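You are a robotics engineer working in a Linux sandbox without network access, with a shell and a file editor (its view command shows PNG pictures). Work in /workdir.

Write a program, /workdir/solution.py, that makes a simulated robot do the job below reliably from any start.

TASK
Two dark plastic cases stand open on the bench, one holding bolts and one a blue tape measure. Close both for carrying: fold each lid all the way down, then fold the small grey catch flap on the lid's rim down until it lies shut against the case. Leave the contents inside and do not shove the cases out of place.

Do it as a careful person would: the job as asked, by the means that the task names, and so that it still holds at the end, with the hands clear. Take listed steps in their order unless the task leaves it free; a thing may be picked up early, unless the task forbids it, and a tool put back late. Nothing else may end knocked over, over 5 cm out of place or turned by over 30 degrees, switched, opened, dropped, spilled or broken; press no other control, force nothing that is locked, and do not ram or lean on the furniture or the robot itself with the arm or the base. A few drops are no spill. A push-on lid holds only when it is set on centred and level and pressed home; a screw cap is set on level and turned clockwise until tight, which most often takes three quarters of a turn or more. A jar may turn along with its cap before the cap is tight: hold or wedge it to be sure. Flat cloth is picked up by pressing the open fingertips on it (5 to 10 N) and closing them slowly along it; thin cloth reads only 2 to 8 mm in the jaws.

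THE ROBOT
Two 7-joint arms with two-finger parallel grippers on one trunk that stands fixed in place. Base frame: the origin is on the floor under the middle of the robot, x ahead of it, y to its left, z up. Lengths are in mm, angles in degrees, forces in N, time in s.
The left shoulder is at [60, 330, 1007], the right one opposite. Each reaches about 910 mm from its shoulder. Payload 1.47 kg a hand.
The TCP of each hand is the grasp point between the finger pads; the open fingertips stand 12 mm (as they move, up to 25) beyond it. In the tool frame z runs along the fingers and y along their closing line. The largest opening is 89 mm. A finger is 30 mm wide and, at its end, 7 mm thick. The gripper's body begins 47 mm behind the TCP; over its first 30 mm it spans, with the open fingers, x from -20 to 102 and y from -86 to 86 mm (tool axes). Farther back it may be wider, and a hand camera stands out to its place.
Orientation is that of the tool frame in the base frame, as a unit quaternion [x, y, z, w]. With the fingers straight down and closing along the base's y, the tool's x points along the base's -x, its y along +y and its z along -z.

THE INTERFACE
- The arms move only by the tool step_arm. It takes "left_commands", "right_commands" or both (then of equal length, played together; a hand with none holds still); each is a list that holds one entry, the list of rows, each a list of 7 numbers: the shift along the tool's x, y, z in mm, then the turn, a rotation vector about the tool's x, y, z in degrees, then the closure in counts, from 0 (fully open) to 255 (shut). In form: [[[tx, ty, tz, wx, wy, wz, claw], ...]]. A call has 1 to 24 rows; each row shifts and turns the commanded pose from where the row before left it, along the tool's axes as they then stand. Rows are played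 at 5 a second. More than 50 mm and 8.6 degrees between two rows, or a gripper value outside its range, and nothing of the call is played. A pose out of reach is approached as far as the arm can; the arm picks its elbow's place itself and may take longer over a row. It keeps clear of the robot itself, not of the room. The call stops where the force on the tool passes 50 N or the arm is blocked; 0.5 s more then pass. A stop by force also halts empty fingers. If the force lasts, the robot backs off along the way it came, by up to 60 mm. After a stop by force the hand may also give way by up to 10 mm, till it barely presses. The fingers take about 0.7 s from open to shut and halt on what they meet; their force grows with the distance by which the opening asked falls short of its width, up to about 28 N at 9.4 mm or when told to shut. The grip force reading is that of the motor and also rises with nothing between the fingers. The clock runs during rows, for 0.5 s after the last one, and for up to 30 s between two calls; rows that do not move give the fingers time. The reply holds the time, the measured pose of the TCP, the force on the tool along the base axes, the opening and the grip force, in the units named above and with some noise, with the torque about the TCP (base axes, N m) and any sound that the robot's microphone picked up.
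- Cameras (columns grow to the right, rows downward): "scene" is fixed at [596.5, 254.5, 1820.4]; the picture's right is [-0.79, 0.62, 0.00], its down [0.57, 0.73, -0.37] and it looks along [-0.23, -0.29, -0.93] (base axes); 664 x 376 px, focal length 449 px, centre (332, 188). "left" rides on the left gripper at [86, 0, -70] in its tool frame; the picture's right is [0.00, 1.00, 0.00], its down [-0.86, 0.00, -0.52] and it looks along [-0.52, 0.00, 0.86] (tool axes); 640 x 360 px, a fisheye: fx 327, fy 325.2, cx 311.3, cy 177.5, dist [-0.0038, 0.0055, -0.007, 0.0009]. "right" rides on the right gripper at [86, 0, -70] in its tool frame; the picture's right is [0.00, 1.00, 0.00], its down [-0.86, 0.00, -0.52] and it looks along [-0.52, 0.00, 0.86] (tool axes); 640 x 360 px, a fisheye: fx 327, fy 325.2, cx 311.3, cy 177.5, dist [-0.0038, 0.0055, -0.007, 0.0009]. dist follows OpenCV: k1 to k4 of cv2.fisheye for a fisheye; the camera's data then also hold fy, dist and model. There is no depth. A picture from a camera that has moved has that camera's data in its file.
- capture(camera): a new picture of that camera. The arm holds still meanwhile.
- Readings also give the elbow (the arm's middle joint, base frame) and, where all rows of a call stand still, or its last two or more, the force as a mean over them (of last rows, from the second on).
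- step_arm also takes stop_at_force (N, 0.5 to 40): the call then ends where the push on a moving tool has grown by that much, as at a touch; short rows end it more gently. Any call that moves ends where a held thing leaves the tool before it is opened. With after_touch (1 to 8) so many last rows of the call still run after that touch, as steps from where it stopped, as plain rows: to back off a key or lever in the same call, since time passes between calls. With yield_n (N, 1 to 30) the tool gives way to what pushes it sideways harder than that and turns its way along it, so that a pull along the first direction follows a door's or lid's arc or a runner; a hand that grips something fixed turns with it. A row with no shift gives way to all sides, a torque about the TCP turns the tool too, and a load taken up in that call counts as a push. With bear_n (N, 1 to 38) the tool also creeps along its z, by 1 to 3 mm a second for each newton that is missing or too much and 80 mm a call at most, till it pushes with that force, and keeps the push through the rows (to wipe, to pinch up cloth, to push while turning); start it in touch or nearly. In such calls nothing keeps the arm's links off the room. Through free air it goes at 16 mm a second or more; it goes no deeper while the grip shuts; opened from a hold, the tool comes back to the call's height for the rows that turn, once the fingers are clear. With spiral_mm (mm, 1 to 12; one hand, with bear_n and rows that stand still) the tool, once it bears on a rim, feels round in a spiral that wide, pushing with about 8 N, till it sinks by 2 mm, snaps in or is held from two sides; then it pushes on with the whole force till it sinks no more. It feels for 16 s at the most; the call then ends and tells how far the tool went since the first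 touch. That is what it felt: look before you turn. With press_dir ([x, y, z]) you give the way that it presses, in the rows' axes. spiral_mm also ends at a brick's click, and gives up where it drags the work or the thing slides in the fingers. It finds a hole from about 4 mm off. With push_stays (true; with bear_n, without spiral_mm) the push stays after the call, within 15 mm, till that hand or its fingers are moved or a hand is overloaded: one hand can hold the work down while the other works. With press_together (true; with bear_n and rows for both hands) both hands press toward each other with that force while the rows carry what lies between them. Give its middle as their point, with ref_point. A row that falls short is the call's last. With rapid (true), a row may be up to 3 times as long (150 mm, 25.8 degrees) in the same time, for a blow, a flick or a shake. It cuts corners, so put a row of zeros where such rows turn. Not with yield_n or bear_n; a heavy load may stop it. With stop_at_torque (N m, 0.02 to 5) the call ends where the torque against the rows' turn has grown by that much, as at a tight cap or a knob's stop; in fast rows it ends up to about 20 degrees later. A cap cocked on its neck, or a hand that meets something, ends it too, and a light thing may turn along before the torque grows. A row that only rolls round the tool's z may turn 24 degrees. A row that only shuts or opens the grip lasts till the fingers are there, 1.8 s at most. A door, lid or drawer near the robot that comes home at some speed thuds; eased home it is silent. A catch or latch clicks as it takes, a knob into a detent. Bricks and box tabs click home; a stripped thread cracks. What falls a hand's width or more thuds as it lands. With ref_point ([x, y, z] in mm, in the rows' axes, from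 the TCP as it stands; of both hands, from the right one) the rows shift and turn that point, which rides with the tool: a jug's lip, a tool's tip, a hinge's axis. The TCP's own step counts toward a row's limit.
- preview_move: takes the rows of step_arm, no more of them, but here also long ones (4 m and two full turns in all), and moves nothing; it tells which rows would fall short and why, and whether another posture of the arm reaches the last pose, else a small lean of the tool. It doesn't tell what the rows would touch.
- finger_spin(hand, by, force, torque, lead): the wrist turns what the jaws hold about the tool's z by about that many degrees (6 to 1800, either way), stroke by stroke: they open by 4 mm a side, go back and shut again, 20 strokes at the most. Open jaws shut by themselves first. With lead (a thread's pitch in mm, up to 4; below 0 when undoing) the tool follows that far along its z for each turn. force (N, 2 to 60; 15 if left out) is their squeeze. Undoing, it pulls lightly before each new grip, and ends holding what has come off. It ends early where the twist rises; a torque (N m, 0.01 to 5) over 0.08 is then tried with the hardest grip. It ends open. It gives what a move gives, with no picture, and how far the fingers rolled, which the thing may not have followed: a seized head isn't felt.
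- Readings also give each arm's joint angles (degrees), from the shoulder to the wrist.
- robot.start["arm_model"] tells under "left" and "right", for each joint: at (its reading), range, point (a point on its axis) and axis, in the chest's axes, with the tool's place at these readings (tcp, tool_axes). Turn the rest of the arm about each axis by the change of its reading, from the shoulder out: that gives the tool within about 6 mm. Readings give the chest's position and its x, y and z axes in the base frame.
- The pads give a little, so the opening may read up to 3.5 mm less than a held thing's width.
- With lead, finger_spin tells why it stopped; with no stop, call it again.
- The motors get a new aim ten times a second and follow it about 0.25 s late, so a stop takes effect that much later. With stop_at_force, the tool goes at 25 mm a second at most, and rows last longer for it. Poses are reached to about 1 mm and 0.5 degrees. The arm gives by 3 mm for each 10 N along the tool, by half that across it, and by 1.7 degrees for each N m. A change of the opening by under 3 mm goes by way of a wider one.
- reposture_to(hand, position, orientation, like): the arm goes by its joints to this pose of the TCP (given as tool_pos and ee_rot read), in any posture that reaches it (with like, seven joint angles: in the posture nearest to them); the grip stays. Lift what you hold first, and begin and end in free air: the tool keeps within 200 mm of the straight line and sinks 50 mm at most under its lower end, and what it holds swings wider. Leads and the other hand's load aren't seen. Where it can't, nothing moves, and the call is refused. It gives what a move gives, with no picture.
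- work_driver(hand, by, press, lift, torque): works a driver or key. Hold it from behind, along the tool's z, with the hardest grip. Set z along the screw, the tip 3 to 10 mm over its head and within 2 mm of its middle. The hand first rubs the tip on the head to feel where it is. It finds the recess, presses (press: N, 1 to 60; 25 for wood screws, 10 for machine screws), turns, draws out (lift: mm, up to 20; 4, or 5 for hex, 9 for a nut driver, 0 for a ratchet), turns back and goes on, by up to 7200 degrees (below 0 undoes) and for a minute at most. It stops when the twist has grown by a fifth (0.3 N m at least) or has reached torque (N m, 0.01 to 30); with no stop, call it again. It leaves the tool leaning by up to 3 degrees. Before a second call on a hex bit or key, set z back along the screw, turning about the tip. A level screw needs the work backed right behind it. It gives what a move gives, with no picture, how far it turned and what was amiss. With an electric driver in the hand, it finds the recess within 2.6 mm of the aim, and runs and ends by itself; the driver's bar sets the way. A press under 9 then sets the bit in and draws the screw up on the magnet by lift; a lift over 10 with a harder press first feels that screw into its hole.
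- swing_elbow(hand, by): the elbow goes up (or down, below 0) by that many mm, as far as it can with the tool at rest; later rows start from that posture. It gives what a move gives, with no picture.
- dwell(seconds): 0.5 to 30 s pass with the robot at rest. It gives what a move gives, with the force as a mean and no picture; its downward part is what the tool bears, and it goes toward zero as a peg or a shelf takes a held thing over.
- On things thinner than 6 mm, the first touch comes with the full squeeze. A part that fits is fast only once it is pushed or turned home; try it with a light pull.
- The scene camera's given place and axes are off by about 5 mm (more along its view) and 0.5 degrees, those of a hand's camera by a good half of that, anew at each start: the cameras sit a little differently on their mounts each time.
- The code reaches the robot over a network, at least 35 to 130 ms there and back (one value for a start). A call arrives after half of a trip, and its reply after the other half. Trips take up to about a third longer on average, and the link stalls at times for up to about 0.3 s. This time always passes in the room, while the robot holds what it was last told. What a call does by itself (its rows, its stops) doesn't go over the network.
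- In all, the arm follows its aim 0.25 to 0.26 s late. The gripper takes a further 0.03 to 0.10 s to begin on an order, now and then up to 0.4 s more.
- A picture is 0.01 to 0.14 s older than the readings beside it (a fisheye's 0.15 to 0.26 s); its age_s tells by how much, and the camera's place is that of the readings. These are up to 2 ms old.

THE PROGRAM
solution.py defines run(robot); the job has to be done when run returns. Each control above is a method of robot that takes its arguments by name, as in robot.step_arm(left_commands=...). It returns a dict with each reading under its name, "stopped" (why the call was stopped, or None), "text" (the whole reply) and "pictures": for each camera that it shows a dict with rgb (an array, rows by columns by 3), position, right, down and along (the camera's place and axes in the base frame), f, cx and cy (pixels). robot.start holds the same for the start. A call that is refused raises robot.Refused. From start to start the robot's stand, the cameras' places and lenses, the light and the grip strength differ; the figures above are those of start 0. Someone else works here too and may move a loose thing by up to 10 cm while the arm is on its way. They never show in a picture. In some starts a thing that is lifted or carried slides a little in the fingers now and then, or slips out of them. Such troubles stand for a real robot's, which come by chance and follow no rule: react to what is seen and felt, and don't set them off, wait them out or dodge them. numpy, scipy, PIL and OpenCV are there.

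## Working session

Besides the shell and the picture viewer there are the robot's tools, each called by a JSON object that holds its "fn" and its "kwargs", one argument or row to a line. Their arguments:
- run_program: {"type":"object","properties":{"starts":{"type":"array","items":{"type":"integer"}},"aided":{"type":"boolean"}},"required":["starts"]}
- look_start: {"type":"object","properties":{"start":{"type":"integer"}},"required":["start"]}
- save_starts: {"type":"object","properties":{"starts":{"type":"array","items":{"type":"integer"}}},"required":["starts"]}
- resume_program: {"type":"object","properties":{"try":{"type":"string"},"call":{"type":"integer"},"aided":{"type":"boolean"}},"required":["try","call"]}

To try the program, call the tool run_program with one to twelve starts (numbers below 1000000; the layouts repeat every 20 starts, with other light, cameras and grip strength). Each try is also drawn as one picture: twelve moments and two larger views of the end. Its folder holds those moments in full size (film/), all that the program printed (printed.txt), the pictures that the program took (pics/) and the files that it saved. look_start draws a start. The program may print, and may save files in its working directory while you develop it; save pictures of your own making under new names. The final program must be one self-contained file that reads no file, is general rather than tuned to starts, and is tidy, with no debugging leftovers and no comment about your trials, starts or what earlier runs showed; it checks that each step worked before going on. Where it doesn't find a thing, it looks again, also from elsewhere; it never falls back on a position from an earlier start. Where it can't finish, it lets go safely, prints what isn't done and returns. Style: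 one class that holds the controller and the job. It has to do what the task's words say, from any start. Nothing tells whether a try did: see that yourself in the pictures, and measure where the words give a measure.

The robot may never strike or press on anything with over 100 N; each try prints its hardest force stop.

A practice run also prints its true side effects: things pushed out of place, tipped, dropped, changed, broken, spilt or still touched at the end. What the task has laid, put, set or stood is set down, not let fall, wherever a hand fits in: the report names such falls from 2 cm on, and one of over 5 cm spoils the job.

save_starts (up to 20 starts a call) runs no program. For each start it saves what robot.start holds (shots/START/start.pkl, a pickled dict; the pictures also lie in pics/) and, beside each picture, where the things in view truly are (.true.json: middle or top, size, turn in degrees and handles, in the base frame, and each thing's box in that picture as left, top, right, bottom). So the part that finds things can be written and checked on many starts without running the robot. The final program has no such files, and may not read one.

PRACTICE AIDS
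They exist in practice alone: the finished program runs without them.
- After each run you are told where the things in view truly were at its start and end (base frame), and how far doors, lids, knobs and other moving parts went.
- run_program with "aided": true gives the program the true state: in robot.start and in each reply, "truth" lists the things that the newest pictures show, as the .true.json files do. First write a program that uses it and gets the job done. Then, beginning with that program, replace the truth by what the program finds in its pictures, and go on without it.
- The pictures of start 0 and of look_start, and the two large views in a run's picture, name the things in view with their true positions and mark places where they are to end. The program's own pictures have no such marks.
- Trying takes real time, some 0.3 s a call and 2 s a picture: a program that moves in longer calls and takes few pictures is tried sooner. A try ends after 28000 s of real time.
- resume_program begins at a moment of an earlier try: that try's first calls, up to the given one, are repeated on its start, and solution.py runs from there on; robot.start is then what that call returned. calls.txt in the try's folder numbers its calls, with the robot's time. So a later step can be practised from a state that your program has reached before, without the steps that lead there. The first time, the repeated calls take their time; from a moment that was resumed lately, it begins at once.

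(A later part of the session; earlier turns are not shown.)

{"fn": "run_program", "kwargs": {
  "starts": [1,2,3,4,5,6,7,8,9,10,11,12],
  "aided": true
}}

```text
start 1: the program ran to its end; ended at 79 s after 45 calls; force stops 0; side effects: none; picture: runs/007_start1/film.png
truly, at the start (base frame, mm): cable case lid middle [586.0, 100.0, 992.0], turned to 73.9 degrees (shut 0.0, open 110.0); cable case catch middle [564.0, 100.0, 1061.0], turned to 90.0 degrees (shut 0.0, open 90.0); sensor case lid middle [615.0, -150.0, 1018.0], turned to 74.0 degrees (shut 0.0, open 110.0); sensor case catch middle [584.0, -150.0, 1084.0], turned to 90.0 degrees (shut 0.0, open 90.0); tape measure middle [550.0, -150.0, 937.0], turned -90.0 degrees; ten-millimetre bolt middle [500.0, 100.0, 913.0], turned -90.0 degrees; bit case catch middle [714.0, -191.0, 1258.0], turned to -0.0 degrees (shut 0.0, open 90.0); sensor case middle [538.0, -150.0, 928.0], turned -90.0 degrees; ten-millimetre bolt middle [530.0, 100.0, 913.0], turned -90.0 degrees; cable case middle [518.0, 100.0, 917.0], turned -90.0 degrees; copper wire reel middle [500.0, -368.0, 932.0], turned -90.0 degrees; ten-millimetre bolt middle [560.0, 100.0, 913.0], turned -90.0 degrees; socket set case catch middle [714.0, -359.0, 1262.0], turned to -0.0 degrees (shut 0.0, open 90.0); charger case lid middle [780.0, 195.0, 1212.0], turned to -0.0 degrees (shut 0.0, open 110.0); charger case middle [768.0, 195.0, 1184.0], turned -90.0 degrees; bit case middle [768.0, -191.0, 1247.0], turned -90.0 degrees
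truly, at the end (base frame, mm): cable case lid middle [531.0, 100.0, 941.0], turned to -0.0 degrees (shut 0.0, open 110.0); cable case catch middle [466.0, 100.0, 928.0], turned to 0.1 degrees (shut 0.0, open 90.0); sensor case lid middle [551.0, -150.0, 973.0], turned to -0.0 degrees (shut 0.0, open 110.0); sensor case catch middle [485.0, -150.0, 951.0], turned to 0.1 degrees (shut 0.0, open 90.0); copper wire reel middle [500.0, -368.0, 932.0], turned -90.0 degrees; socket set case catch middle [714.0, -359.0, 1262.0], turned to -0.0 degrees (shut 0.0, open 90.0); bit case catch middle [714.0, -191.0, 1258.0], turned to -0.0 degrees (shut 0.0, open 90.0); charger case catch middle [714.0, 195.0, 1197.0], turned to -0.0 degrees (shut 0.0, open 90.0); tape measure middle [550.0, -150.0, 937.0], turned -90.0 degrees; sensor case middle [539.0, -150.0, 928.0], turned -90.0 degrees; cable case middle [519.0, 100.0, 917.0], turned -90.0 degrees
truly, parts that move: cable case lid turns from 0 (shut) to 110 (open) degrees: 73.9 at the start, -0 to 73.9 on the way, -0 at the end; cable case catch turns from 0 (shut) to 90 (open) degrees: 90 at the start, 0.1 to 90 on the way, 0.1 at the end; sensor case lid turns from 0 (shut) to 110 (open) degrees: 74 at the start, -0 to 74 on the way, -0 at the end; sensor case catch turns from 0 (shut) to 90 (open) degrees: 90 at the start, 0.1 to 90 on the way, 0.1 at the end; bit case catch turns from 0 (shut) to 90 (open) degrees: -0 at the start, -0 to -0 on the way, -0 at the end; socket set case catch turns from 0 (shut) to 90 (open) degrees: -0 at the start, -0 to -0 on the way, -0 at the end; charger case lid turns from 0 (shut) to 110 (open) degrees: -0 at the start, -0 to -0 on the way, -0 at the end; charger case catch turns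 from 0 (shut) to 90 (open) degrees: -0 at the start, -0 to -0 on the way, -0 at the end

start 2: the program ran to its end; ended at 96 s after 47 calls; force stops 0; side effects: none; picture: runs/007_start2/film.png
truly, at the start (base frame, mm): cable case lid middle [586.0, 150.0, 992.0], turned to 73.9 degrees (shut 0.0, open 110.0); cable case catch middle [564.0, 150.0, 1061.0], turned to 90.0 degrees (shut 0.0, open 90.0); sensor case lid middle [615.0, -100.0, 1018.0], turned to 74.0 degrees (shut 0.0, open 110.0); sensor case catch middle [584.0, -100.0, 1084.0], turned to 90.0 degrees (shut 0.0, open 90.0); charger case catch middle [715.0, 245.0, 1197.0], turned to -0.0 degrees (shut 0.0, open 90.0); ten-millimetre bolt middle [500.0, 150.0, 913.0], turned -90.0 degrees; ten-millimetre bolt middle [530.0, 150.0, 913.0], turned -90.0 degrees; cable case middle [518.0, 150.0, 917.0], turned -90.0 degrees; ten-millimetre bolt middle [560.0, 150.0, 913.0], turned -90.0 degrees; tape measure middle [550.0, -100.0, 937.0], turned -90.0 degrees; charger case lid middle [780.0, 245.0, 1212.0], turned to -0.0 degrees (shut 0.0, open 110.0); charger case middle [768.0, 245.0, 1184.0], turned -90.0 degrees
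truly, at the end (base frame, mm): cable case lid middle [532.0, 150.0, 941.0], turned to -0.0 degrees (shut 0.0, open 110.0); cable case catch middle [467.0, 149.0, 928.0], turned to 0.1 degrees (shut 0.0, open 90.0); sensor case lid middle [551.0, -100.0, 973.0], turned to -0.0 degrees (shut 0.0, open 110.0); sensor case catch middle [485.0, -100.0, 951.0], turned to -0.0 degrees (shut 0.0, open 90.0); copper wire reel middle [500.0, -318.0, 932.0], turned -90.0 degrees; socket set case catch middle [714.0, -309.0, 1262.0], turned to -0.0 degrees (shut 0.0, open 90.0); charger case catch middle [715.0, 245.0, 1197.0], turned to -0.0 degrees (shut 0.0, open 90.0); cable case middle [520.0, 150.0, 917.0], turned -90.0 degrees; tape measure middle [551.0, -100.0, 937.0], turned -90.0 degrees; sensor case middle [539.0, -100.0, 928.0], turned -90.0 degrees; socket set case middle [768.0, -309.0, 1249.0], turned -90.0 degrees
truly, parts that move: cable case lid turns from 0 (shut) to 110 (open) degrees: 73.9 at the start, 0 to 73.9 on the way, -0 at the end; cable case catch turns from 0 (shut) to 90 (open) degrees: 90 at the start, 0.1 to 90 on the way, 0.1 at the end; sensor case lid turns from 0 (shut) to 110 (open) degrees: 74 at the start, -0 to 74 on the way, -0 at the end; sensor case catch turns from 0 (shut) to 90 (open) degrees: 90 at the start, -0 to 90 on the way, -0 at the end; charger case catch turns from 0 (shut) to 90 (open) degrees: -0 at the start, -0 to -0 on the way, -0 at the end; charger case lid turns from 0 (shut) to 110 (open) degrees: -0 at the start, -0 to -0 on the way, -0 at the end; socket set case catch turns from 0 (shut) to 90 (open) degrees: -0 at the start, -0 to -0 on the way, -0 at the end; socket set case lid turns from 0 (shut) to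 110 (open) degrees: -0 at the start, -0 to -0 on the way, -0 at the end

start 3: the program ran to its end; ended at 82 s after 45 calls; force stops 0; side effects: none; picture: runs/007_start3/film.png
truly, at the start (base frame, mm): cable case lid middle [586.0, 200.0, 992.0], turned to 73.9 degrees (shut 0.0, open 110.0); cable case catch middle [564.0, 200.0, 1061.0], turned to 90.0 degrees (shut 0.0, open 90.0); sensor case lid middle [615.0, -50.0, 1018.0], turned to 74.0 degrees (shut 0.0, open 110.0); sensor case catch middle [584.0, -50.0, 1084.0], turned to 90.0 degrees (shut 0.0, open 90.0); ten-millimetre bolt middle [500.0, 200.0, 913.0], turned -90.0 degrees; ten-millimetre bolt middle [530.0, 200.0, 913.0], turned -90.0 degrees; cable case middle [518.0, 200.0, 917.0], turned -90.0 degrees; ten-millimetre bolt middle [560.0, 200.0, 913.0], turned -90.0 degrees; charger case catch middle [715.0, 295.0, 1197.0], turned to -0.0 degrees (shut 0.0, open 90.0); tape measure middle [550.0, -50.0, 937.0], turned -90.0 degrees; sensor case middle [538.0, -50.0, 928.0], turned -90.0 degrees; bit case catch middle [714.0, -91.0, 1258.0], turned to -0.0 degrees (shut 0.0, open 90.0); copper wire reel middle [500.0, -268.0, 932.0], turned -90.0 degrees; charger case middle [768.0, 295.0, 1184.0], turned -90.0 degrees; charger case lid middle [780.0, 295.0, 1212.0], turned to -0.0 degrees (shut 0.0, open 110.0)
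truly, at the end (base frame, mm): cable case lid middle [533.0, 200.0, 941.0], turned to -0.0 degrees (shut 0.0, open 110.0); cable case catch middle [467.0, 200.0, 928.0], turned to -0.0 degrees (shut 0.0, open 90.0); sensor case lid middle [551.0, -50.0, 973.0], turned to -0.0 degrees (shut 0.0, open 110.0); sensor case catch middle [485.0, -50.0, 951.0], turned to 0.1 degrees (shut 0.0, open 90.0); copper wire reel middle [500.0, -268.0, 932.0], turned -90.0 degrees; charger case catch middle [715.0, 295.0, 1197.0], turned to -0.0 degrees (shut 0.0, open 90.0); socket set case catch middle [714.0, -259.0, 1262.0], turned to -0.0 degrees (shut 0.0, open 90.0); cable case middle [521.0, 200.0, 917.0], turned -90.0 degrees; bit case catch middle [714.0, -91.0, 1258.0], turned to -0.0 degrees (shut 0.0, open 90.0); socket set case middle [768.0, -259.0, 1249.0], turned -90.0 degrees
truly, parts that move: cable case lid turns from 0 (shut) to 110 (open) degrees: 73.9 at the start, -0 to 73.9 on the way, -0 at the end; cable case catch turns from 0 (shut) to 90 (open) degrees: 90 at the start, -0 to 90 on the way, -0 at the end; sensor case lid turns from 0 (shut) to 110 (open) degrees: 74 at the start, -0 to 74 on the way, -0 at the end; sensor case catch turns from 0 (shut) to 90 (open) degrees: 90 at the start, 0.1 to 90 on the way, 0.1 at the end; charger case catch turns from 0 (shut) to 90 (open) degrees: -0 at the start, -0 to -0 on the way, -0 at the end; bit case catch turns from 0 (shut) to 90 (open) degrees: -0 at the start, -0 to -0 on the way, -0 at the end; charger case lid turns from 0 (shut) to 110 (open) degrees: -0 at the start, -0 to -0 on the way, -0 at the end; socket set case catch turns from 0 (shut) to 90 (open) degrees: -0 at the start, -0 to -0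 on the way, -0 at the end

start 4: the program ran to its end; ended at 82 s after 45 calls; force stops 0; side effects: none; picture: runs/007_start4/film.png
truly, at the start (base frame, mm): cable case lid middle [586.0, 100.0, 992.0], turned to 73.9 degrees (shut 0.0, open 110.0); cable case catch middle [564.0, 100.0, 1061.0], turned to 90.0 degrees (shut 0.0, open 90.0); sensor case lid middle [615.0, -150.0, 1018.0], turned to 74.0 degrees (shut 0.0, open 110.0); sensor case catch middle [584.0, -150.0, 1084.0], turned to 90.0 degrees (shut 0.0, open 90.0); ten-millimetre bolt middle [500.0, 100.0, 913.0], turned -90.0 degrees; charger case catch middle [714.0, 195.0, 1197.0], turned to -0.0 degrees (shut 0.0, open 90.0); bit case catch middle [714.0, -191.0, 1258.0], turned to -0.0 degrees (shut 0.0, open 90.0); ten-millimetre bolt middle [530.0, 100.0, 913.0], turned -90.0 degrees; cable case middle [518.0, 100.0, 917.0], turned -90.0 degrees
truly, at the end (base frame, mm): cable case lid middle [533.0, 100.0, 941.0], turned to -0.0 degrees (shut 0.0, open 110.0); cable case catch middle [467.0, 99.0, 928.0], turned to -0.0 degrees (shut 0.0, open 90.0); sensor case lid middle [551.0, -150.0, 973.0], turned to -0.0 degrees (shut 0.0, open 110.0); sensor case catch middle [486.0, -150.0, 951.0], turned to -0.0 degrees (shut 0.0, open 90.0); copper wire reel middle [500.0, -368.0, 932.0], turned -90.0 degrees; socket set case catch middle [714.0, -359.0, 1262.0], turned to -0.0 degrees (shut 0.0, open 90.0); bit case catch middle [714.0, -191.0, 1258.0], turned to -0.0 degrees (shut 0.0, open 90.0); charger case catch middle [714.0, 195.0, 1197.0], turned to -0.0 degrees (shut 0.0, open 90.0); tape measure middle [551.0, -150.0, 937.0], turned -90.0 degrees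; sensor case middle [539.0, -150.0, 928.0], turned -90.0 degrees; cable case middle [521.0, 100.0, 917.0], turned -90.0 degrees
truly, parts that move: cable case lid turns from 0 (shut) to 110 (open) degrees: 73.9 at the start, -0 to 73.9 on the way, -0 at the end; cable case catch turns from 0 (shut) to 90 (open) degrees: 90 at the start, -0 to 90 on the way, -0 at the end; sensor case lid turns from 0 (shut) to 110 (open) degrees: 74 at the start, -0 to 74 on the way, -0 at the end; sensor case catch turns from 0 (shut) to 90 (open) degrees: 90 at the start, -0 to 90 on the way, -0 at the end; charger case catch turns from 0 (shut) to 90 (open) degrees: -0 at the start, -0 to -0 on the way, -0 at the end; bit case catch turns from 0 (shut) to 90 (open) degrees: -0 at the start, -0 to -0 on the way, -0 at the end; socket set case catch turns from 0 (shut) to 90 (open) degrees: -0 at the start, -0 to -0 on the way, -0 at the end; charger case lid turns from 0 (shut) to 110 (open) degrees: -0 at the start, -0 to -0 on the way, -0 at the end

start 5: the program ran to its end; ended at 89 s after 46 calls; force stops 0; side effects: none; picture: runs/007_start5/film.png
truly, at the start (base frame, mm): cable case lid middle [586.0, 150.0, 992.0], turned to 73.9 degrees (shut 0.0, open 110.0); cable case catch middle [564.0, 150.0, 1061.0], turned to 90.0 degrees (shut 0.0, open 90.0); sensor case lid middle [615.0, -100.0, 1018.0], turned to 74.0 degrees (shut 0.0, open 110.0); sensor case catch middle [584.0, -100.0, 1084.0], turned to 90.0 degrees (shut 0.0, open 90.0); bit case catch middle [714.0, -141.0, 1258.0], turned to -0.0 degrees (shut 0.0, open 90.0); tape measure middle [550.0, -100.0, 937.0], turned -90.0 degrees; ten-millimetre bolt middle [500.0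, 150.0, 913.0], turned -90.0 degrees; sensor case middle [538.0, -100.0, 928.0], turned -90.0 degrees
truly, at the end (base frame, mm): cable case lid middle [532.0, 150.0, 941.0], turned to -0.0 degrees (shut 0.0, open 110.0); cable case catch middle [466.0, 150.0, 928.0], turned to 0.1 degrees (shut 0.0, open 90.0); sensor case lid middle [550.0, -100.0, 973.0], turned to -0.0 degrees (shut 0.0, open 110.0); sensor case catch middle [485.0, -100.0, 951.0], turned to 0.1 degrees (shut 0.0, open 90.0); copper wire reel middle [500.0, -318.0, 932.0], turned -90.0 degrees; socket set case catch middle [714.0, -309.0, 1262.0], turned to -0.0 degrees (shut 0.0, open 90.0); charger case catch middle [714.0, 245.0, 1197.0], turned to -0.0 degrees (shut 0.0, open 90.0); bit case catch middle [714.0, -141.0, 1258.0], turned to -0.0 degrees (shut 0.0, open 90.0); cable case middle [520.0, 150.0, 917.0], turned -90.0 degrees; tape measure middle [550.0, -100.0, 937.0], turned -90.0 degrees; sensor case middle [538.0, -100.0, 928.0], turned -90.0 degrees; socket set case middle [768.0, -309.0, 1249.0], turned -90.0 degrees
truly, parts that move: cable case lid turns from 0 (shut) to 110 (open) degrees: 73.9 at the start, -0 to 73.9 on the way, -0 at the end; cable case catch turns from 0 (shut) to 90 (open) degrees: 90 at the start, 0.1 to 90 on the way, 0.1 at the end; sensor case lid turns from 0 (shut) to 110 (open) degrees: 74 at the start, -0 to 74 on the way, -0 at the end; sensor case catch turns from 0 (shut) to 90 (open) degrees: 90 at the start, 0.1 to 90 on the way, 0.1 at the end; bit case catch turns from 0 (shut) to 90 (open) degrees: -0 at the start, -0 to -0 on the way, -0 at the end; socket set case catch turns from 0 (shut) to 90 (open) degrees: -0 at the start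, -0 to -0 on the way, -0 at the end; bit case lid turns from 0 (shut) to 110 (open) degrees: -0 at the start, -0 to -0 on the way, -0 at the end; charger case catch turns from 0 (shut) to 90 (open) degrees: -0 at the start, -0 to -0 on the way, -0 at the end

start 6: the program ran to its end; ended at 84 s after 45 calls; force stops 0; side effects: none; picture: runs/007_start6/film.png
truly, at the start (base frame, mm): cable case lid middle [586.0, 200.0, 992.0], turned to 73.9 degrees (shut 0.0, open 110.0); cable case catch middle [564.0, 200.0, 1061.0], turned to 90.0 degrees (shut 0.0, open 90.0); sensor case lid middle [615.0, -50.0, 1018.0], turned to 74.0 degrees (shut 0.0, open 110.0); sensor case catch middle [584.0, -50.0, 1084.0], turned to 90.0 degrees (shut 0.0, open 90.0); tape measure middle [550.0, -50.0, 937.0], turned -90.0 degrees; copper wire reel middle [500.0, -268.0, 932.0], turned -90.0 degrees; sensor case middle [538.0, -50.0, 928.0], turned -90.0 degrees; bit case catch middle [714.0, -91.0, 1258.0], turned to -0.0 degrees (shut 0.0, open 90.0); socket set case catch middle [714.0, -259.0, 1262.0], turned to -0.0 degrees (shut 0.0, open 90.0); bit case middle [768.0, -91.0, 1247.0], turned -90.0 degrees; bit case lid middle [781.0, -91.0, 1272.0], turned to -0.0 degrees (shut 0.0, open 110.0); socket set case middle [768.0, -259.0, 1249.0], turned -90.0 degrees; socket set case lid middle [780.0, -259.0, 1277.0], turned to -0.0 degrees (shut 0.0, open 110.0); ten-millimetre bolt middle [500.0, 200.0, 913.0], turned -90.0 degrees
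truly, at the end (base frame, mm): cable case lid middle [532.0, 200.0, 941.0], turned to -0.0 degrees (shut 0.0, open 110.0); cable case catch middle [466.0, 200.0, 928.0], turned to -0.0 degrees (shut 0.0, open 90.0); sensor case lid middle [551.0, -50.0, 973.0], turned to -0.0 degrees (shut 0.0, open 110.0); sensor case catch middle [485.0, -50.0, 951.0], turned to -0.0 degrees (shut 0.0, open 90.0); copper wire reel middle [500.0, -268.0, 932.0], turned -90.0 degrees; socket set case catch middle [714.0, -259.0, 1262.0], turned to -0.0 degrees (shut 0.0, open 90.0); charger case catch middle [715.0, 295.0, 1197.0], turned to -0.0 degrees (shut 0.0, open 90.0); cable case middle [520.0, 200.0, 917.0], turned -90.0 degrees; bit case catch middle [714.0, -91.0, 1258.0], turned to -0.0 degrees (shut 0.0, open 90.0); socket set case middle [768.0, -259.0, 1249.0], turned -90.0 degrees; tape measure middle [550.0, -50.0, 937.0], turned -90.0 degrees
truly, parts that move: cable case lid turns from 0 (shut) to 110 (open) degrees: 73.9 at the start, -0 to 73.9 on the way, -0 at the end; cable case catch turns from 0 (shut) to 90 (open) degrees: 90 at the start, -0 to 90 on the way, -0 at the end; sensor case lid turns from 0 (shut) to 110 (open) degrees: 74 at the start, -0 to 74 on the way, -0 at the end; sensor case catch turns from 0 (shut) to 90 (open) degrees: 90 at the start, -0 to 90 on the way, -0 at the end; bit case catch turns from 0 (shut) to 90 (open) degrees: -0 at the start, -0 to -0 on the way, -0 at the end; socket set case catch turns from 0 (shut) to 90 (open) degrees: -0 at the start, -0 to -0 on the way, -0 at the end; bit case lid turns from 0 (shut) to 110 (open) degrees: -0 at the start, -0 to -0 on the way, -0 at the end; socket set case lid turns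 from 0 (shut) to 110 (open) degrees: -0 at the start, -0 to -0 on the way, -0 at the end

start 7: the program ran to its end; ended at 94 s after 47 calls; force stops 0; side effects: none; picture: runs/007_start7/film.png
truly, at the start (base frame, mm): cable case lid middle [586.0, 100.0, 992.0], turned to 73.9 degrees (shut 0.0, open 110.0); cable case catch middle [564.0, 100.0, 1061.0], turned to 90.0 degrees (shut 0.0, open 90.0); sensor case lid middle [615.0, -150.0, 1018.0], turned to 74.0 degrees (shut 0.0, open 110.0); sensor case catch middle [584.0, -150.0, 1084.0], turned to 90.0 degrees (shut 0.0, open 90.0); ten-millimetre bolt middle [500.0, 100.0, 913.0], turned -90.0 degrees; ten-millimetre bolt middle [530.0, 100.0, 913.0], turned -90.0 degrees; cable case middle [518.0, 100.0, 917.0], turned -90.0 degrees; tape measure middle [550.0, -150.0, 937.0], turned -90.0 degrees; ten-millimetre bolt middle [560.0, 100.0, 913.0], turned -90.0 degrees; sensor case middle [538.0, -150.0, 928.0], turned -90.0 degrees
truly, at the end (base frame, mm): cable case lid middle [532.0, 100.0, 941.0], turned to -0.0 degrees (shut 0.0, open 110.0); cable case catch middle [466.0, 100.0, 928.0], turned to 0.0 degrees (shut 0.0, open 90.0); sensor case lid middle [551.0, -150.0, 973.0], turned to -0.0 degrees (shut 0.0, open 110.0); sensor case catch middle [485.0, -150.0, 951.0], turned to 0.1 degrees (shut 0.0, open 90.0); copper wire reel middle [500.0, -368.0, 932.0], turned -90.0 degrees; socket set case catch middle [714.0, -359.0, 1262.0], turned to -0.0 degrees (shut 0.0, open 90.0); charger case catch middle [715.0, 195.0, 1197.0], turned to -0.0 degrees (shut 0.0, open 90.0); tape measure middle [550.0, -150.0, 937.0], turned -90.0 degrees; sensor case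 middle [539.0, -150.0, 928.0], turned -90.0 degrees; cable case middle [520.0, 100.0, 917.0], turned -90.0 degrees
truly, parts that move: cable case lid turns from 0 (shut) to 110 (open) degrees: 73.9 at the start, -0 to 73.9 on the way, -0 at the end; cable case catch turns from 0 (shut) to 90 (open) degrees: 90 at the start, 0 to 90 on the way, 0 at the end; sensor case lid turns from 0 (shut) to 110 (open) degrees: 74 at the start, -0 to 74 on the way, -0 at the end; sensor case catch turns from 0 (shut) to 90 (open) degrees: 90 at the start, 0.1 to 90 on the way, 0.1 at the end; charger case catch turns from 0 (shut) to 90 (open) degrees: -0 at the start, -0 to -0 on the way, -0 at the end; charger case lid turns from 0 (shut) to 110 (open) degrees: -0 at the start, -0 to -0 on the way, -0 at the end; socket set case catch turns from 0 (shut) to 90 (open) degrees: -0 at the start, -0 to -0 on the way, -0 at the end; bit case lid turns from 0 (shut) to 110 (open) degrees: -0 at the start, -0 to -0 on the way, -0 at the end

start 8: the program ran to its end; ended at 91 s after 47 calls; force stops 0; side effects: none; picture: runs/007_start8/film.png
truly, at the start (base frame, mm): cable case lid middle [586.0, 150.0, 992.0], turned to 73.9 degrees (shut 0.0, open 110.0); cable case catch middle [564.0, 150.0, 1061.0], turned to 90.0 degrees (shut 0.0, open 90.0); sensor case lid middle [615.0, -100.0, 1018.0], turned to 74.0 degrees (shut 0.0, open 110.0); sensor case catch middle [584.0, -100.0, 1084.0], turned to 90.0 degrees (shut 0.0, open 90.0); copper wire reel middle [500.0, -318.0, 932.0], turned -90.0 degrees; tape measure middle [550.0, -100.0, 937.0], turned -90.0 degrees; sensor case middle [538.0, -100.0, 928.0], turned -90.0 degrees; bit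 case catch middle [714.0, -141.0, 1258.0], turned to -0.0 degrees (shut 0.0, open 90.0); socket set case catch middle [714.0, -309.0, 1262.0], turned to -0.0 degrees (shut 0.0, open 90.0); bit case middle [768.0, -141.0, 1247.0], turned -90.0 degrees; bit case lid middle [781.0, -141.0, 1272.0], turned to -0.0 degrees (shut 0.0, open 110.0); ten-millimetre bolt middle [500.0, 150.0, 913.0], turned -90.0 degrees
truly, at the end (base frame, mm): cable case lid middle [531.0, 150.0, 941.0], turned to -0.0 degrees (shut 0.0, open 110.0); cable case catch middle [465.0, 150.0, 928.0], turned to 0.0 degrees (shut 0.0, open 90.0); sensor case lid middle [551.0, -100.0, 973.0], turned to -0.0 degrees (shut 0.0, open 110.0); sensor case catch middle [485.0, -100.0, 951.0], turned to -0.0 degrees (shut 0.0, open 90.0); copper wire reel middle [500.0, -318.0, 932.0], turned -90.0 degrees; socket set case catch middle [714.0, -309.0, 1262.0], turned to -0.0 degrees (shut 0.0, open 90.0); charger case catch middle [714.0, 245.0, 1197.0], turned to -0.0 degrees (shut 0.0, open 90.0); bit case catch middle [714.0, -141.0, 1258.0], turned to -0.0 degrees (shut 0.0, open 90.0); cable case middle [519.0, 150.0, 917.0], turned -90.0 degrees; tape measure middle [550.0, -100.0, 937.0], turned -90.0 degrees; sensor case middle [539.0, -100.0, 928.0], turned -90.0 degrees; socket set case middle [768.0, -309.0, 1249.0], turned -90.0 degrees
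truly, parts that move: cable case lid turns from 0 (shut) to 110 (open) degrees: 73.9 at the start, -0 to 73.9 on the way, -0 at the end; cable case catch turns from 0 (shut) to 90 (open) degrees: 90 at the start, 0 to 90 on the way, 0 at the end; sensor case lid turns from 0 (shut) to 110 (open) degrees: 74 at the start, -0 to 74 on the way, -0 at the end; sensor case catch turns from 0 (shut) to 90 (open) degrees: 90 at the start, -0 to 90 on the way, -0 at the end; bit case catch turns from 0 (shut) to 90 (open) degrees: -0 at the start, -0 to -0 on the way, -0 at the end; socket set case catch turns from 0 (shut) to 90 (open) degrees: -0 at the start, -0 to -0 on the way, -0 at the end; bit case lid turns from 0 (shut) to 110 (open) degrees: -0 at the start, -0 to -0 on the way, -0 at the end; charger case catch turns from 0 (shut) to 90 (open) degrees: -0 at the start, -0 to -0 on the way, -0 at the end

start 9: the program ran to its end; ended at 94 s after 47 calls; force stops 0; side effects: none; picture: runs/007_start9/film.png
truly, at the start (base frame, mm): cable case lid middle [586.0, 200.0, 992.0], turned to 73.9 degrees (shut 0.0, open 110.0); cable case catch middle [564.0, 200.0, 1061.0], turned to 90.0 degrees (shut 0.0, open 90.0); sensor case lid middle [615.0, -50.0, 1018.0], turned to 74.0 degrees (shut 0.0, open 110.0); sensor case catch middle [584.0, -50.0, 1084.0], turned to 90.0 degrees (shut 0.0, open 90.0); copper wire reel middle [500.0, -268.0, 932.0], turned -90.0 degrees; tape measure middle [550.0, -50.0, 937.0], turned -90.0 degrees; sensor case middle [538.0, -50.0, 928.0], turned -90.0 degrees; ten-millimetre bolt middle [500.0, 200.0, 913.0], turned -90.0 degrees; cable case middle [518.0, 200.0, 917.0], turned -90.0 degrees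; ten-millimetre bolt middle [530.0, 200.0, 913.0], turned -90.0 degrees; ten-millimetre bolt middle [560.0, 200.0, 913.0], turned -90.0 degrees
truly, at the end (base frame, mm): cable case lid middle [533.0, 200.0, 941.0], turned to -0.0 degrees (shut 0.0, open 110.0); cable case catch middle [467.0, 200.0, 928.0], turned to 0.1 degrees (shut 0.0, open 90.0); sensor case lid middle [551.0, -50.0, 973.0], turned to -0.0 degrees (shut 0.0, open 110.0); sensor case catch middle [485.0, -50.0, 951.0], turned to 0.1 degrees (shut 0.0, open 90.0); copper wire reel middle [500.0, -268.0, 932.0], turned -90.0 degrees; socket set case catch middle [714.0, -259.0, 1262.0], turned to -0.0 degrees (shut 0.0, open 90.0); charger case catch middle [715.0, 295.0, 1197.0], turned to -0.0 degrees (shut 0.0, open 90.0); cable case middle [521.0, 200.0, 917.0], turned -90.0 degrees; tape measure middle [550.0, -50.0, 937.0], turned -90.0 degrees; socket set case middle [768.0, -259.0, 1249.0], turned -90.0 degrees
truly, parts that move: cable case lid turns from 0 (shut) to 110 (open) degrees: 73.9 at the start, -0 to 73.9 on the way, -0 at the end; cable case catch turns from 0 (shut) to 90 (open) degrees: 90 at the start, 0.1 to 90 on the way, 0.1 at the end; sensor case lid turns from 0 (shut) to 110 (open) degrees: 74 at the start, -0 to 74 on the way, -0 at the end; sensor case catch turns from 0 (shut) to 90 (open) degrees: 90 at the start, 0.1 to 90 on the way, 0.1 at the end; charger case catch turns from 0 (shut) to 90 (open) degrees: -0 at the start, -0 to -0 on the way, -0 at the end; charger case lid turns from 0 (shut) to 110 (open) degrees: -0 at the start, -0 to -0 on the way, -0 at the end; socket set case catch turns from 0 (shut) to 90 (open) degrees: -0 at the start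, -0 to -0 on the way, -0 at the end; socket set case lid turns from 0 (shut) to 110 (open) degrees: -0 at the start, -0 to -0 on the way, -0 at the end

start 10: the program ran to its end; ended at 90 s after 47 calls; force stops 0; side effects: none; picture: runs/007_start10/film.png
truly, at the start (base frame, mm): cable case lid middle [586.0, 100.0, 992.0], turned to 73.9 degrees (shut 0.0, open 110.0); cable case catch middle [564.0, 100.0, 1061.0], turned to 90.0 degrees (shut 0.0, open 90.0); sensor case lid middle [615.0, -150.0, 1018.0], turned to 74.0 degrees (shut 0.0, open 110.0); sensor case catch middle [584.0, -150.0, 1084.0], turned to 90.0 degrees (shut 0.0, open 90.0); tape measure middle [550.0, -150.0, 937.0], turned -90.0 degrees; copper wire reel middle [500.0, -368.0, 932.0], turned -90.0 degrees; sensor case middle [538.0, -150.0, 928.0], turned -90.0 degrees; ten-millimetre bolt middle [500.0, 100.0, 913.0], turned -90.0 degrees
truly, at the end (base frame, mm): cable case lid middle [532.0, 100.0, 941.0], turned to -0.0 degrees (shut 0.0, open 110.0); cable case catch middle [466.0, 100.0, 928.0], turned to -0.0 degrees (shut 0.0, open 90.0); sensor case lid middle [551.0, -150.0, 973.0], turned to -0.0 degrees (shut 0.0, open 110.0); sensor case catch middle [485.0, -150.0, 951.0], turned to 0.1 degrees (shut 0.0, open 90.0); copper wire reel middle [500.0, -368.0, 932.0], turned -90.0 degrees; socket set case catch middle [714.0, -359.0, 1262.0], turned to -0.0 degrees (shut 0.0, open 90.0); charger case catch middle [715.0, 195.0, 1197.0], turned to -0.0 degrees (shut 0.0, open 90.0); tape measure middle [550.0, -150.0, 937.0], turned -90.0 degrees; sensor case middle [539.0, -150.0, 928.0], turned -90.0 degrees; cable case middle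 [520.0, 100.0, 917.0], turned -90.0 degrees
truly, parts that move: cable case lid turns from 0 (shut) to 110 (open) degrees: 73.9 at the start, -0 to 73.9 on the way, -0 at the end; cable case catch turns from 0 (shut) to 90 (open) degrees: 90 at the start, -0 to 90 on the way, -0 at the end; sensor case lid turns from 0 (shut) to 110 (open) degrees: 74 at the start, -0 to 74 on the way, -0 at the end; sensor case catch turns from 0 (shut) to 90 (open) degrees: 90 at the start, 0.1 to 90 on the way, 0.1 at the end; charger case lid turns from 0 (shut) to 110 (open) degrees: -0 at the start, -0 to -0 on the way, -0 at the end; charger case catch turns from 0 (shut) to 90 (open) degrees: -0 at the start, -0 to -0 on the way, -0 at the end; socket set case catch turns from 0 (shut) to 90 (open) degrees: -0 at the start, -0 to -0 on the way, -0 at the end; bit case lid turns from 0 (shut) to 110 (open) degrees: -0 at the start, -0 to -0 on the way, -0 at the end

start 11: the program ran to its end; ended at 82 s after 45 calls; force stops 0; side effects: none; picture: runs/007_start11/film.png
truly, at the start (base frame, mm): cable case lid middle [586.0, 150.0, 992.0], turned to 73.9 degrees (shut 0.0, open 110.0); cable case catch middle [564.0, 150.0, 1061.0], turned to 90.0 degrees (shut 0.0, open 90.0); sensor case lid middle [615.0, -100.0, 1018.0], turned to 74.0 degrees (shut 0.0, open 110.0); sensor case catch middle [584.0, -100.0, 1084.0], turned to 90.0 degrees (shut 0.0, open 90.0); bit case catch middle [714.0, -141.0, 1258.0], turned to -0.0 degrees (shut 0.0, open 90.0); tape measure middle [550.0, -100.0, 937.0], turned -90.0 degrees; socket set case catch middle [714.0, -309.0, 1262.0], turned to -0.0 degrees (shut 0.0, open 90.0); copper wire reel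 middle [500.0, -318.0, 932.0], turned -90.0 degrees; sensor case middle [538.0, -100.0, 928.0], turned -90.0 degrees; ten-millimetre bolt middle [500.0, 150.0, 913.0], turned -90.0 degrees; ten-millimetre bolt middle [530.0, 150.0, 913.0], turned -90.0 degrees; cable case middle [518.0, 150.0, 917.0], turned -90.0 degrees; bit case middle [768.0, -141.0, 1247.0], turned -90.0 degrees; bit case lid middle [781.0, -141.0, 1272.0], turned to -0.0 degrees (shut 0.0, open 110.0); ten-millimetre bolt middle [560.0, 150.0, 913.0], turned -90.0 degrees; socket set case middle [768.0, -309.0, 1249.0], turned -90.0 degrees
truly, at the end (base frame, mm): cable case lid middle [532.0, 150.0, 941.0], turned to -0.0 degrees (shut 0.0, open 110.0); cable case catch middle [466.0, 150.0, 928.0], turned to 0.1 degrees (shut 0.0, open 90.0); sensor case lid middle [551.0, -100.0, 973.0], turned to -0.0 degrees (shut 0.0, open 110.0); sensor case catch middle [485.0, -100.0, 951.0], turned to -0.0 degrees (shut 0.0, open 90.0); copper wire reel middle [500.0, -318.0, 932.0], turned -90.0 degrees; socket set case catch middle [714.0, -309.0, 1262.0], turned to -0.0 degrees (shut 0.0, open 90.0); charger case catch middle [714.0, 245.0, 1197.0], turned to -0.0 degrees (shut 0.0, open 90.0); bit case catch middle [714.0, -141.0, 1258.0], turned to -0.0 degrees (shut 0.0, open 90.0); cable case middle [520.0, 150.0, 917.0], turned -90.0 degrees; tape measure middle [550.0, -100.0, 937.0], turned -90.0 degrees; sensor case middle [539.0, -100.0, 928.0], turned -90.0 degrees; socket set case middle [768.0, -309.0, 1249.0], turned -90.0 degrees
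truly, parts that move: cable case lid turns from 0 (shut) to 110 (open) degrees: 73.9 at the start, -0 to 73.9 on the way, -0 at the end; cable case catch turns from 0 (shut) to 90 (open) degrees: 90 at the start, 0.1 to 90 on the way, 0.1 at the end; sensor case lid turns from 0 (shut) to 110 (open) degrees: 74 at the start, -0 to 74 on the way, -0 at the end; sensor case catch turns from 0 (shut) to 90 (open) degrees: 90 at the start, -0 to 90 on the way, -0 at the end; bit case catch turns from 0 (shut) to 90 (open) degrees: -0 at the start, -0 to -0 on the way, -0 at the end; socket set case catch turns from 0 (shut) to 90 (open) degrees: -0 at the start, -0 to -0 on the way, -0 at the end; bit case lid turns from 0 (shut) to 110 (open) degrees: -0 at the start, -0 to -0 on the way, -0 at the end; charger case lid turns from 0 (shut) to 110 (open) degrees: -0 at the start, -0 to -0 on the way, -0 at the end

start 12: the program ran to its end; ended at 81 s after 45 calls; force stops 0; side effects: none; picture: runs/007_start12/film.png
truly, at the start (base frame, mm): cable case lid middle [586.0, 100.0, 992.0], turned to 73.9 degrees (shut 0.0, open 110.0); cable case catch middle [564.0, 100.0, 1061.0], turned to 90.0 degrees (shut 0.0, open 90.0); sensor case lid middle [615.0, -150.0, 1018.0], turned to 74.0 degrees (shut 0.0, open 110.0); sensor case catch middle [584.0, -150.0, 1084.0], turned to 90.0 degrees (shut 0.0, open 90.0); ten-millimetre bolt middle [500.0, 100.0, 913.0], turned -90.0 degrees; ten-millimetre bolt middle [530.0, 100.0, 913.0], turned -90.0 degrees; cable case middle [518.0, 100.0, 917.0], turned -90.0 degrees; ten-millimetre bolt middle [560.0, 100.0, 913.0], turned -90.0 degrees; charger case catch middle [715.0, 195.0, 1197.0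], turned to -0.0 degrees (shut 0.0, open 90.0); tape measure middle [550.0, -150.0, 937.0], turned -90.0 degrees; charger case middle [768.0, 195.0, 1184.0], turned -90.0 degrees; charger case lid middle [780.0, 195.0, 1212.0], turned to -0.0 degrees (shut 0.0, open 110.0); sensor case middle [538.0, -150.0, 928.0], turned -90.0 degrees
truly, at the end (base frame, mm): cable case lid middle [532.0, 100.0, 941.0], turned to -0.0 degrees (shut 0.0, open 110.0); cable case catch middle [466.0, 100.0, 928.0], turned to 0.1 degrees (shut 0.0, open 90.0); sensor case lid middle [551.0, -150.0, 973.0], turned to -0.0 degrees (shut 0.0, open 110.0); sensor case catch middle [485.0, -150.0, 951.0], turned to 0.1 degrees (shut 0.0, open 90.0); copper wire reel middle [500.0, -368.0, 932.0], turned -90.0 degrees; socket set case catch middle [714.0, -359.0, 1262.0], turned to -0.0 degrees (shut 0.0, open 90.0); charger case catch middle [715.0, 195.0, 1197.0], turned to -0.0 degrees (shut 0.0, open 90.0); tape measure middle [550.0, -150.0, 937.0], turned -90.0 degrees; sensor case middle [539.0, -150.0, 928.0], turned -90.0 degrees; cable case middle [520.0, 100.0, 917.0], turned -90.0 degrees
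truly, parts that move: cable case lid turns from 0 (shut) to 110 (open) degrees: 73.9 at the start, -0 to 73.9 on the way, -0 at the end; cable case catch turns from 0 (shut) to 90 (open) degrees: 90 at the start, 0.1 to 90 on the way, 0.1 at the end; sensor case lid turns from 0 (shut) to 110 (open) degrees: 74 at the start, -0 to 74 on the way, -0 at the end; sensor case catch turns from 0 (shut) to 90 (open) degrees: 90 at the start, 0.1 to 90 on the way, 0.1 at the end; charger case catch turns from 0 (shut) to 90 (open) degrees: -0 at the start, -0 to -0 on the way, -0 at the end; charger case lid turns from 0 (shut) to 110 (open) degrees: -0 at the start, -0 to -0 on the way, -0 at the end; socket set case catch turns from 0 (shut) to 90 (open) degrees: -0 at the start, -0 to -0 on the way, -0 at the end; bit case lid turns from 0 (shut) to 110 (open) degrees: -0 at the start, -0 to -0 on the way, -0 at the end
```

```bash
cd /workdir; cat runs/007_*/printed.txt | head; for s in 1 2 3 4 5 6 7 8 9 10 11 12; do echo -n "$s: "; grep -o "step [0-9.]*\|heard: [a-z, ]*\|stopped in row [0-9]*\|out of reach" runs/007_start$s/log.txt | tr '\n' ';'; echo; done; cut -c1-200 runs/007_start3/log.txt | sed 's/aim=\[[^]]*\]//; s/F=\[[^]]*\]//; s/  */ /g; s/\(catch=[-0-9.]*\)@.*/\1/' | head -19
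```

```text
1: step 1.0;heard: click;step 1.0;heard: click;
2: step 0.4;heard: click;step 0.4;heard: click;
3: heard: thud;step 1.0;heard: click;step 1.0;heard: click;
4: step 1.0;heard: click;step 1.0;heard: click;
5: step 0.7;heard: click;heard: thud;step 0.7;heard: click;
6: heard: thud;step 1.0;heard: click;heard: thud;step 1.0;heard: click;
7: step 0.4;heard: click;step 0.4;heard: click;
8: step 0.4;heard: click;step 0.4;heard: click;
9: step 0.4;heard: click;step 0.4;heard: click;
10: step 0.4;heard: click;step 0.4;heard: click;
11: step 1.0;heard: click;step 1.0;heard: click;
12: heard: thud;step 1.0;heard: click;step 1.0;heard: click;
t=1.8 right p=[330.0, -278.8, 1248.0] w=89.0 lid=74.0@[612, -50, 953] catch=90.0
t=3.1 left p=[419.1, 200.8, 1188.5] w=89.0 lid=73.9@[592, 200, 930] catch=90.0
t=6.8 left p=[536.0, 198.7, 1133.3] w=89.0 lid=73.9@[592, 200, 930] catch=90.0
t=8.1 left p=[537.5, 200.5, 1127.8] w=27.7 lid=73.9@[592, 200, 930] catch=90.0
t=10.7 left p=[555.9, 200.8, 1083.0] w=27.7 lid=73.9@[592, 200, 930] catch=90.0
t=14.8 left p=[515.4, 200.0, 1068.1] w=27.7 lid=53.8@[592, 200, 930] catch=90.0
t=15.9 left p=[520.8, 198.8, 1066.3] w=57.5 lid=49.7@[592, 200, 930] catch=90.0
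t=20.9 left p=[459.8, 201.3, 974.1] w=58.2 lid=3.8@[593, 200, 930] catch=90.0
t=24.6 left p=[458.7, 199.5, 959.9] w=57.4 ['heard: thud'] lid=-0.0@[594, 200, 930] catch=90.0
step 1.0
t=26.8 left p=[422.3, 199.5, 1010.5] w=57.4 lid=-0.0@[594, 200, 930] catch=90.0
t=29.0 left p=[446.1, 200.1, 1008.6] w=88.7 lid=-0.0@[594, 200, 930] catch=90.0
t=30.2 left p=[448.1, 200.2, 1005.3] w=0.0 lid=-0.0@[594, 200, 930] catch=90.0
t=31.6 left p=[447.8, 200.1, 973.1] w=0.0 lid=-0.0@[594, 200, 930] catch=90.0
t=35.4 left p=[449.7, 200.7, 944.0] w=0.0 ['heard: click'] lid=-0.0@[595, 200, 930] catch=-0.0
t=37.6 left p=[447.3, 199.1, 1005.0] w=0.0 lid=-0.0@[595, 200, 930] catch=-0.0
t=41.0 left p=[332.1, 281.2, 1250.6] w=88.8 lid=-0.0@[595, 200, 930] catch=-0.0
t=43.6 right p=[420.3, -52.4, 1190.4] w=89.0 lid=74.0@[612, -50, 953] catch=90.0
t=47.2 right p=[554.7, -47.5, 1156.5] w=89.0 lid=74.0@[612, -50, 953] catch=90.0
```

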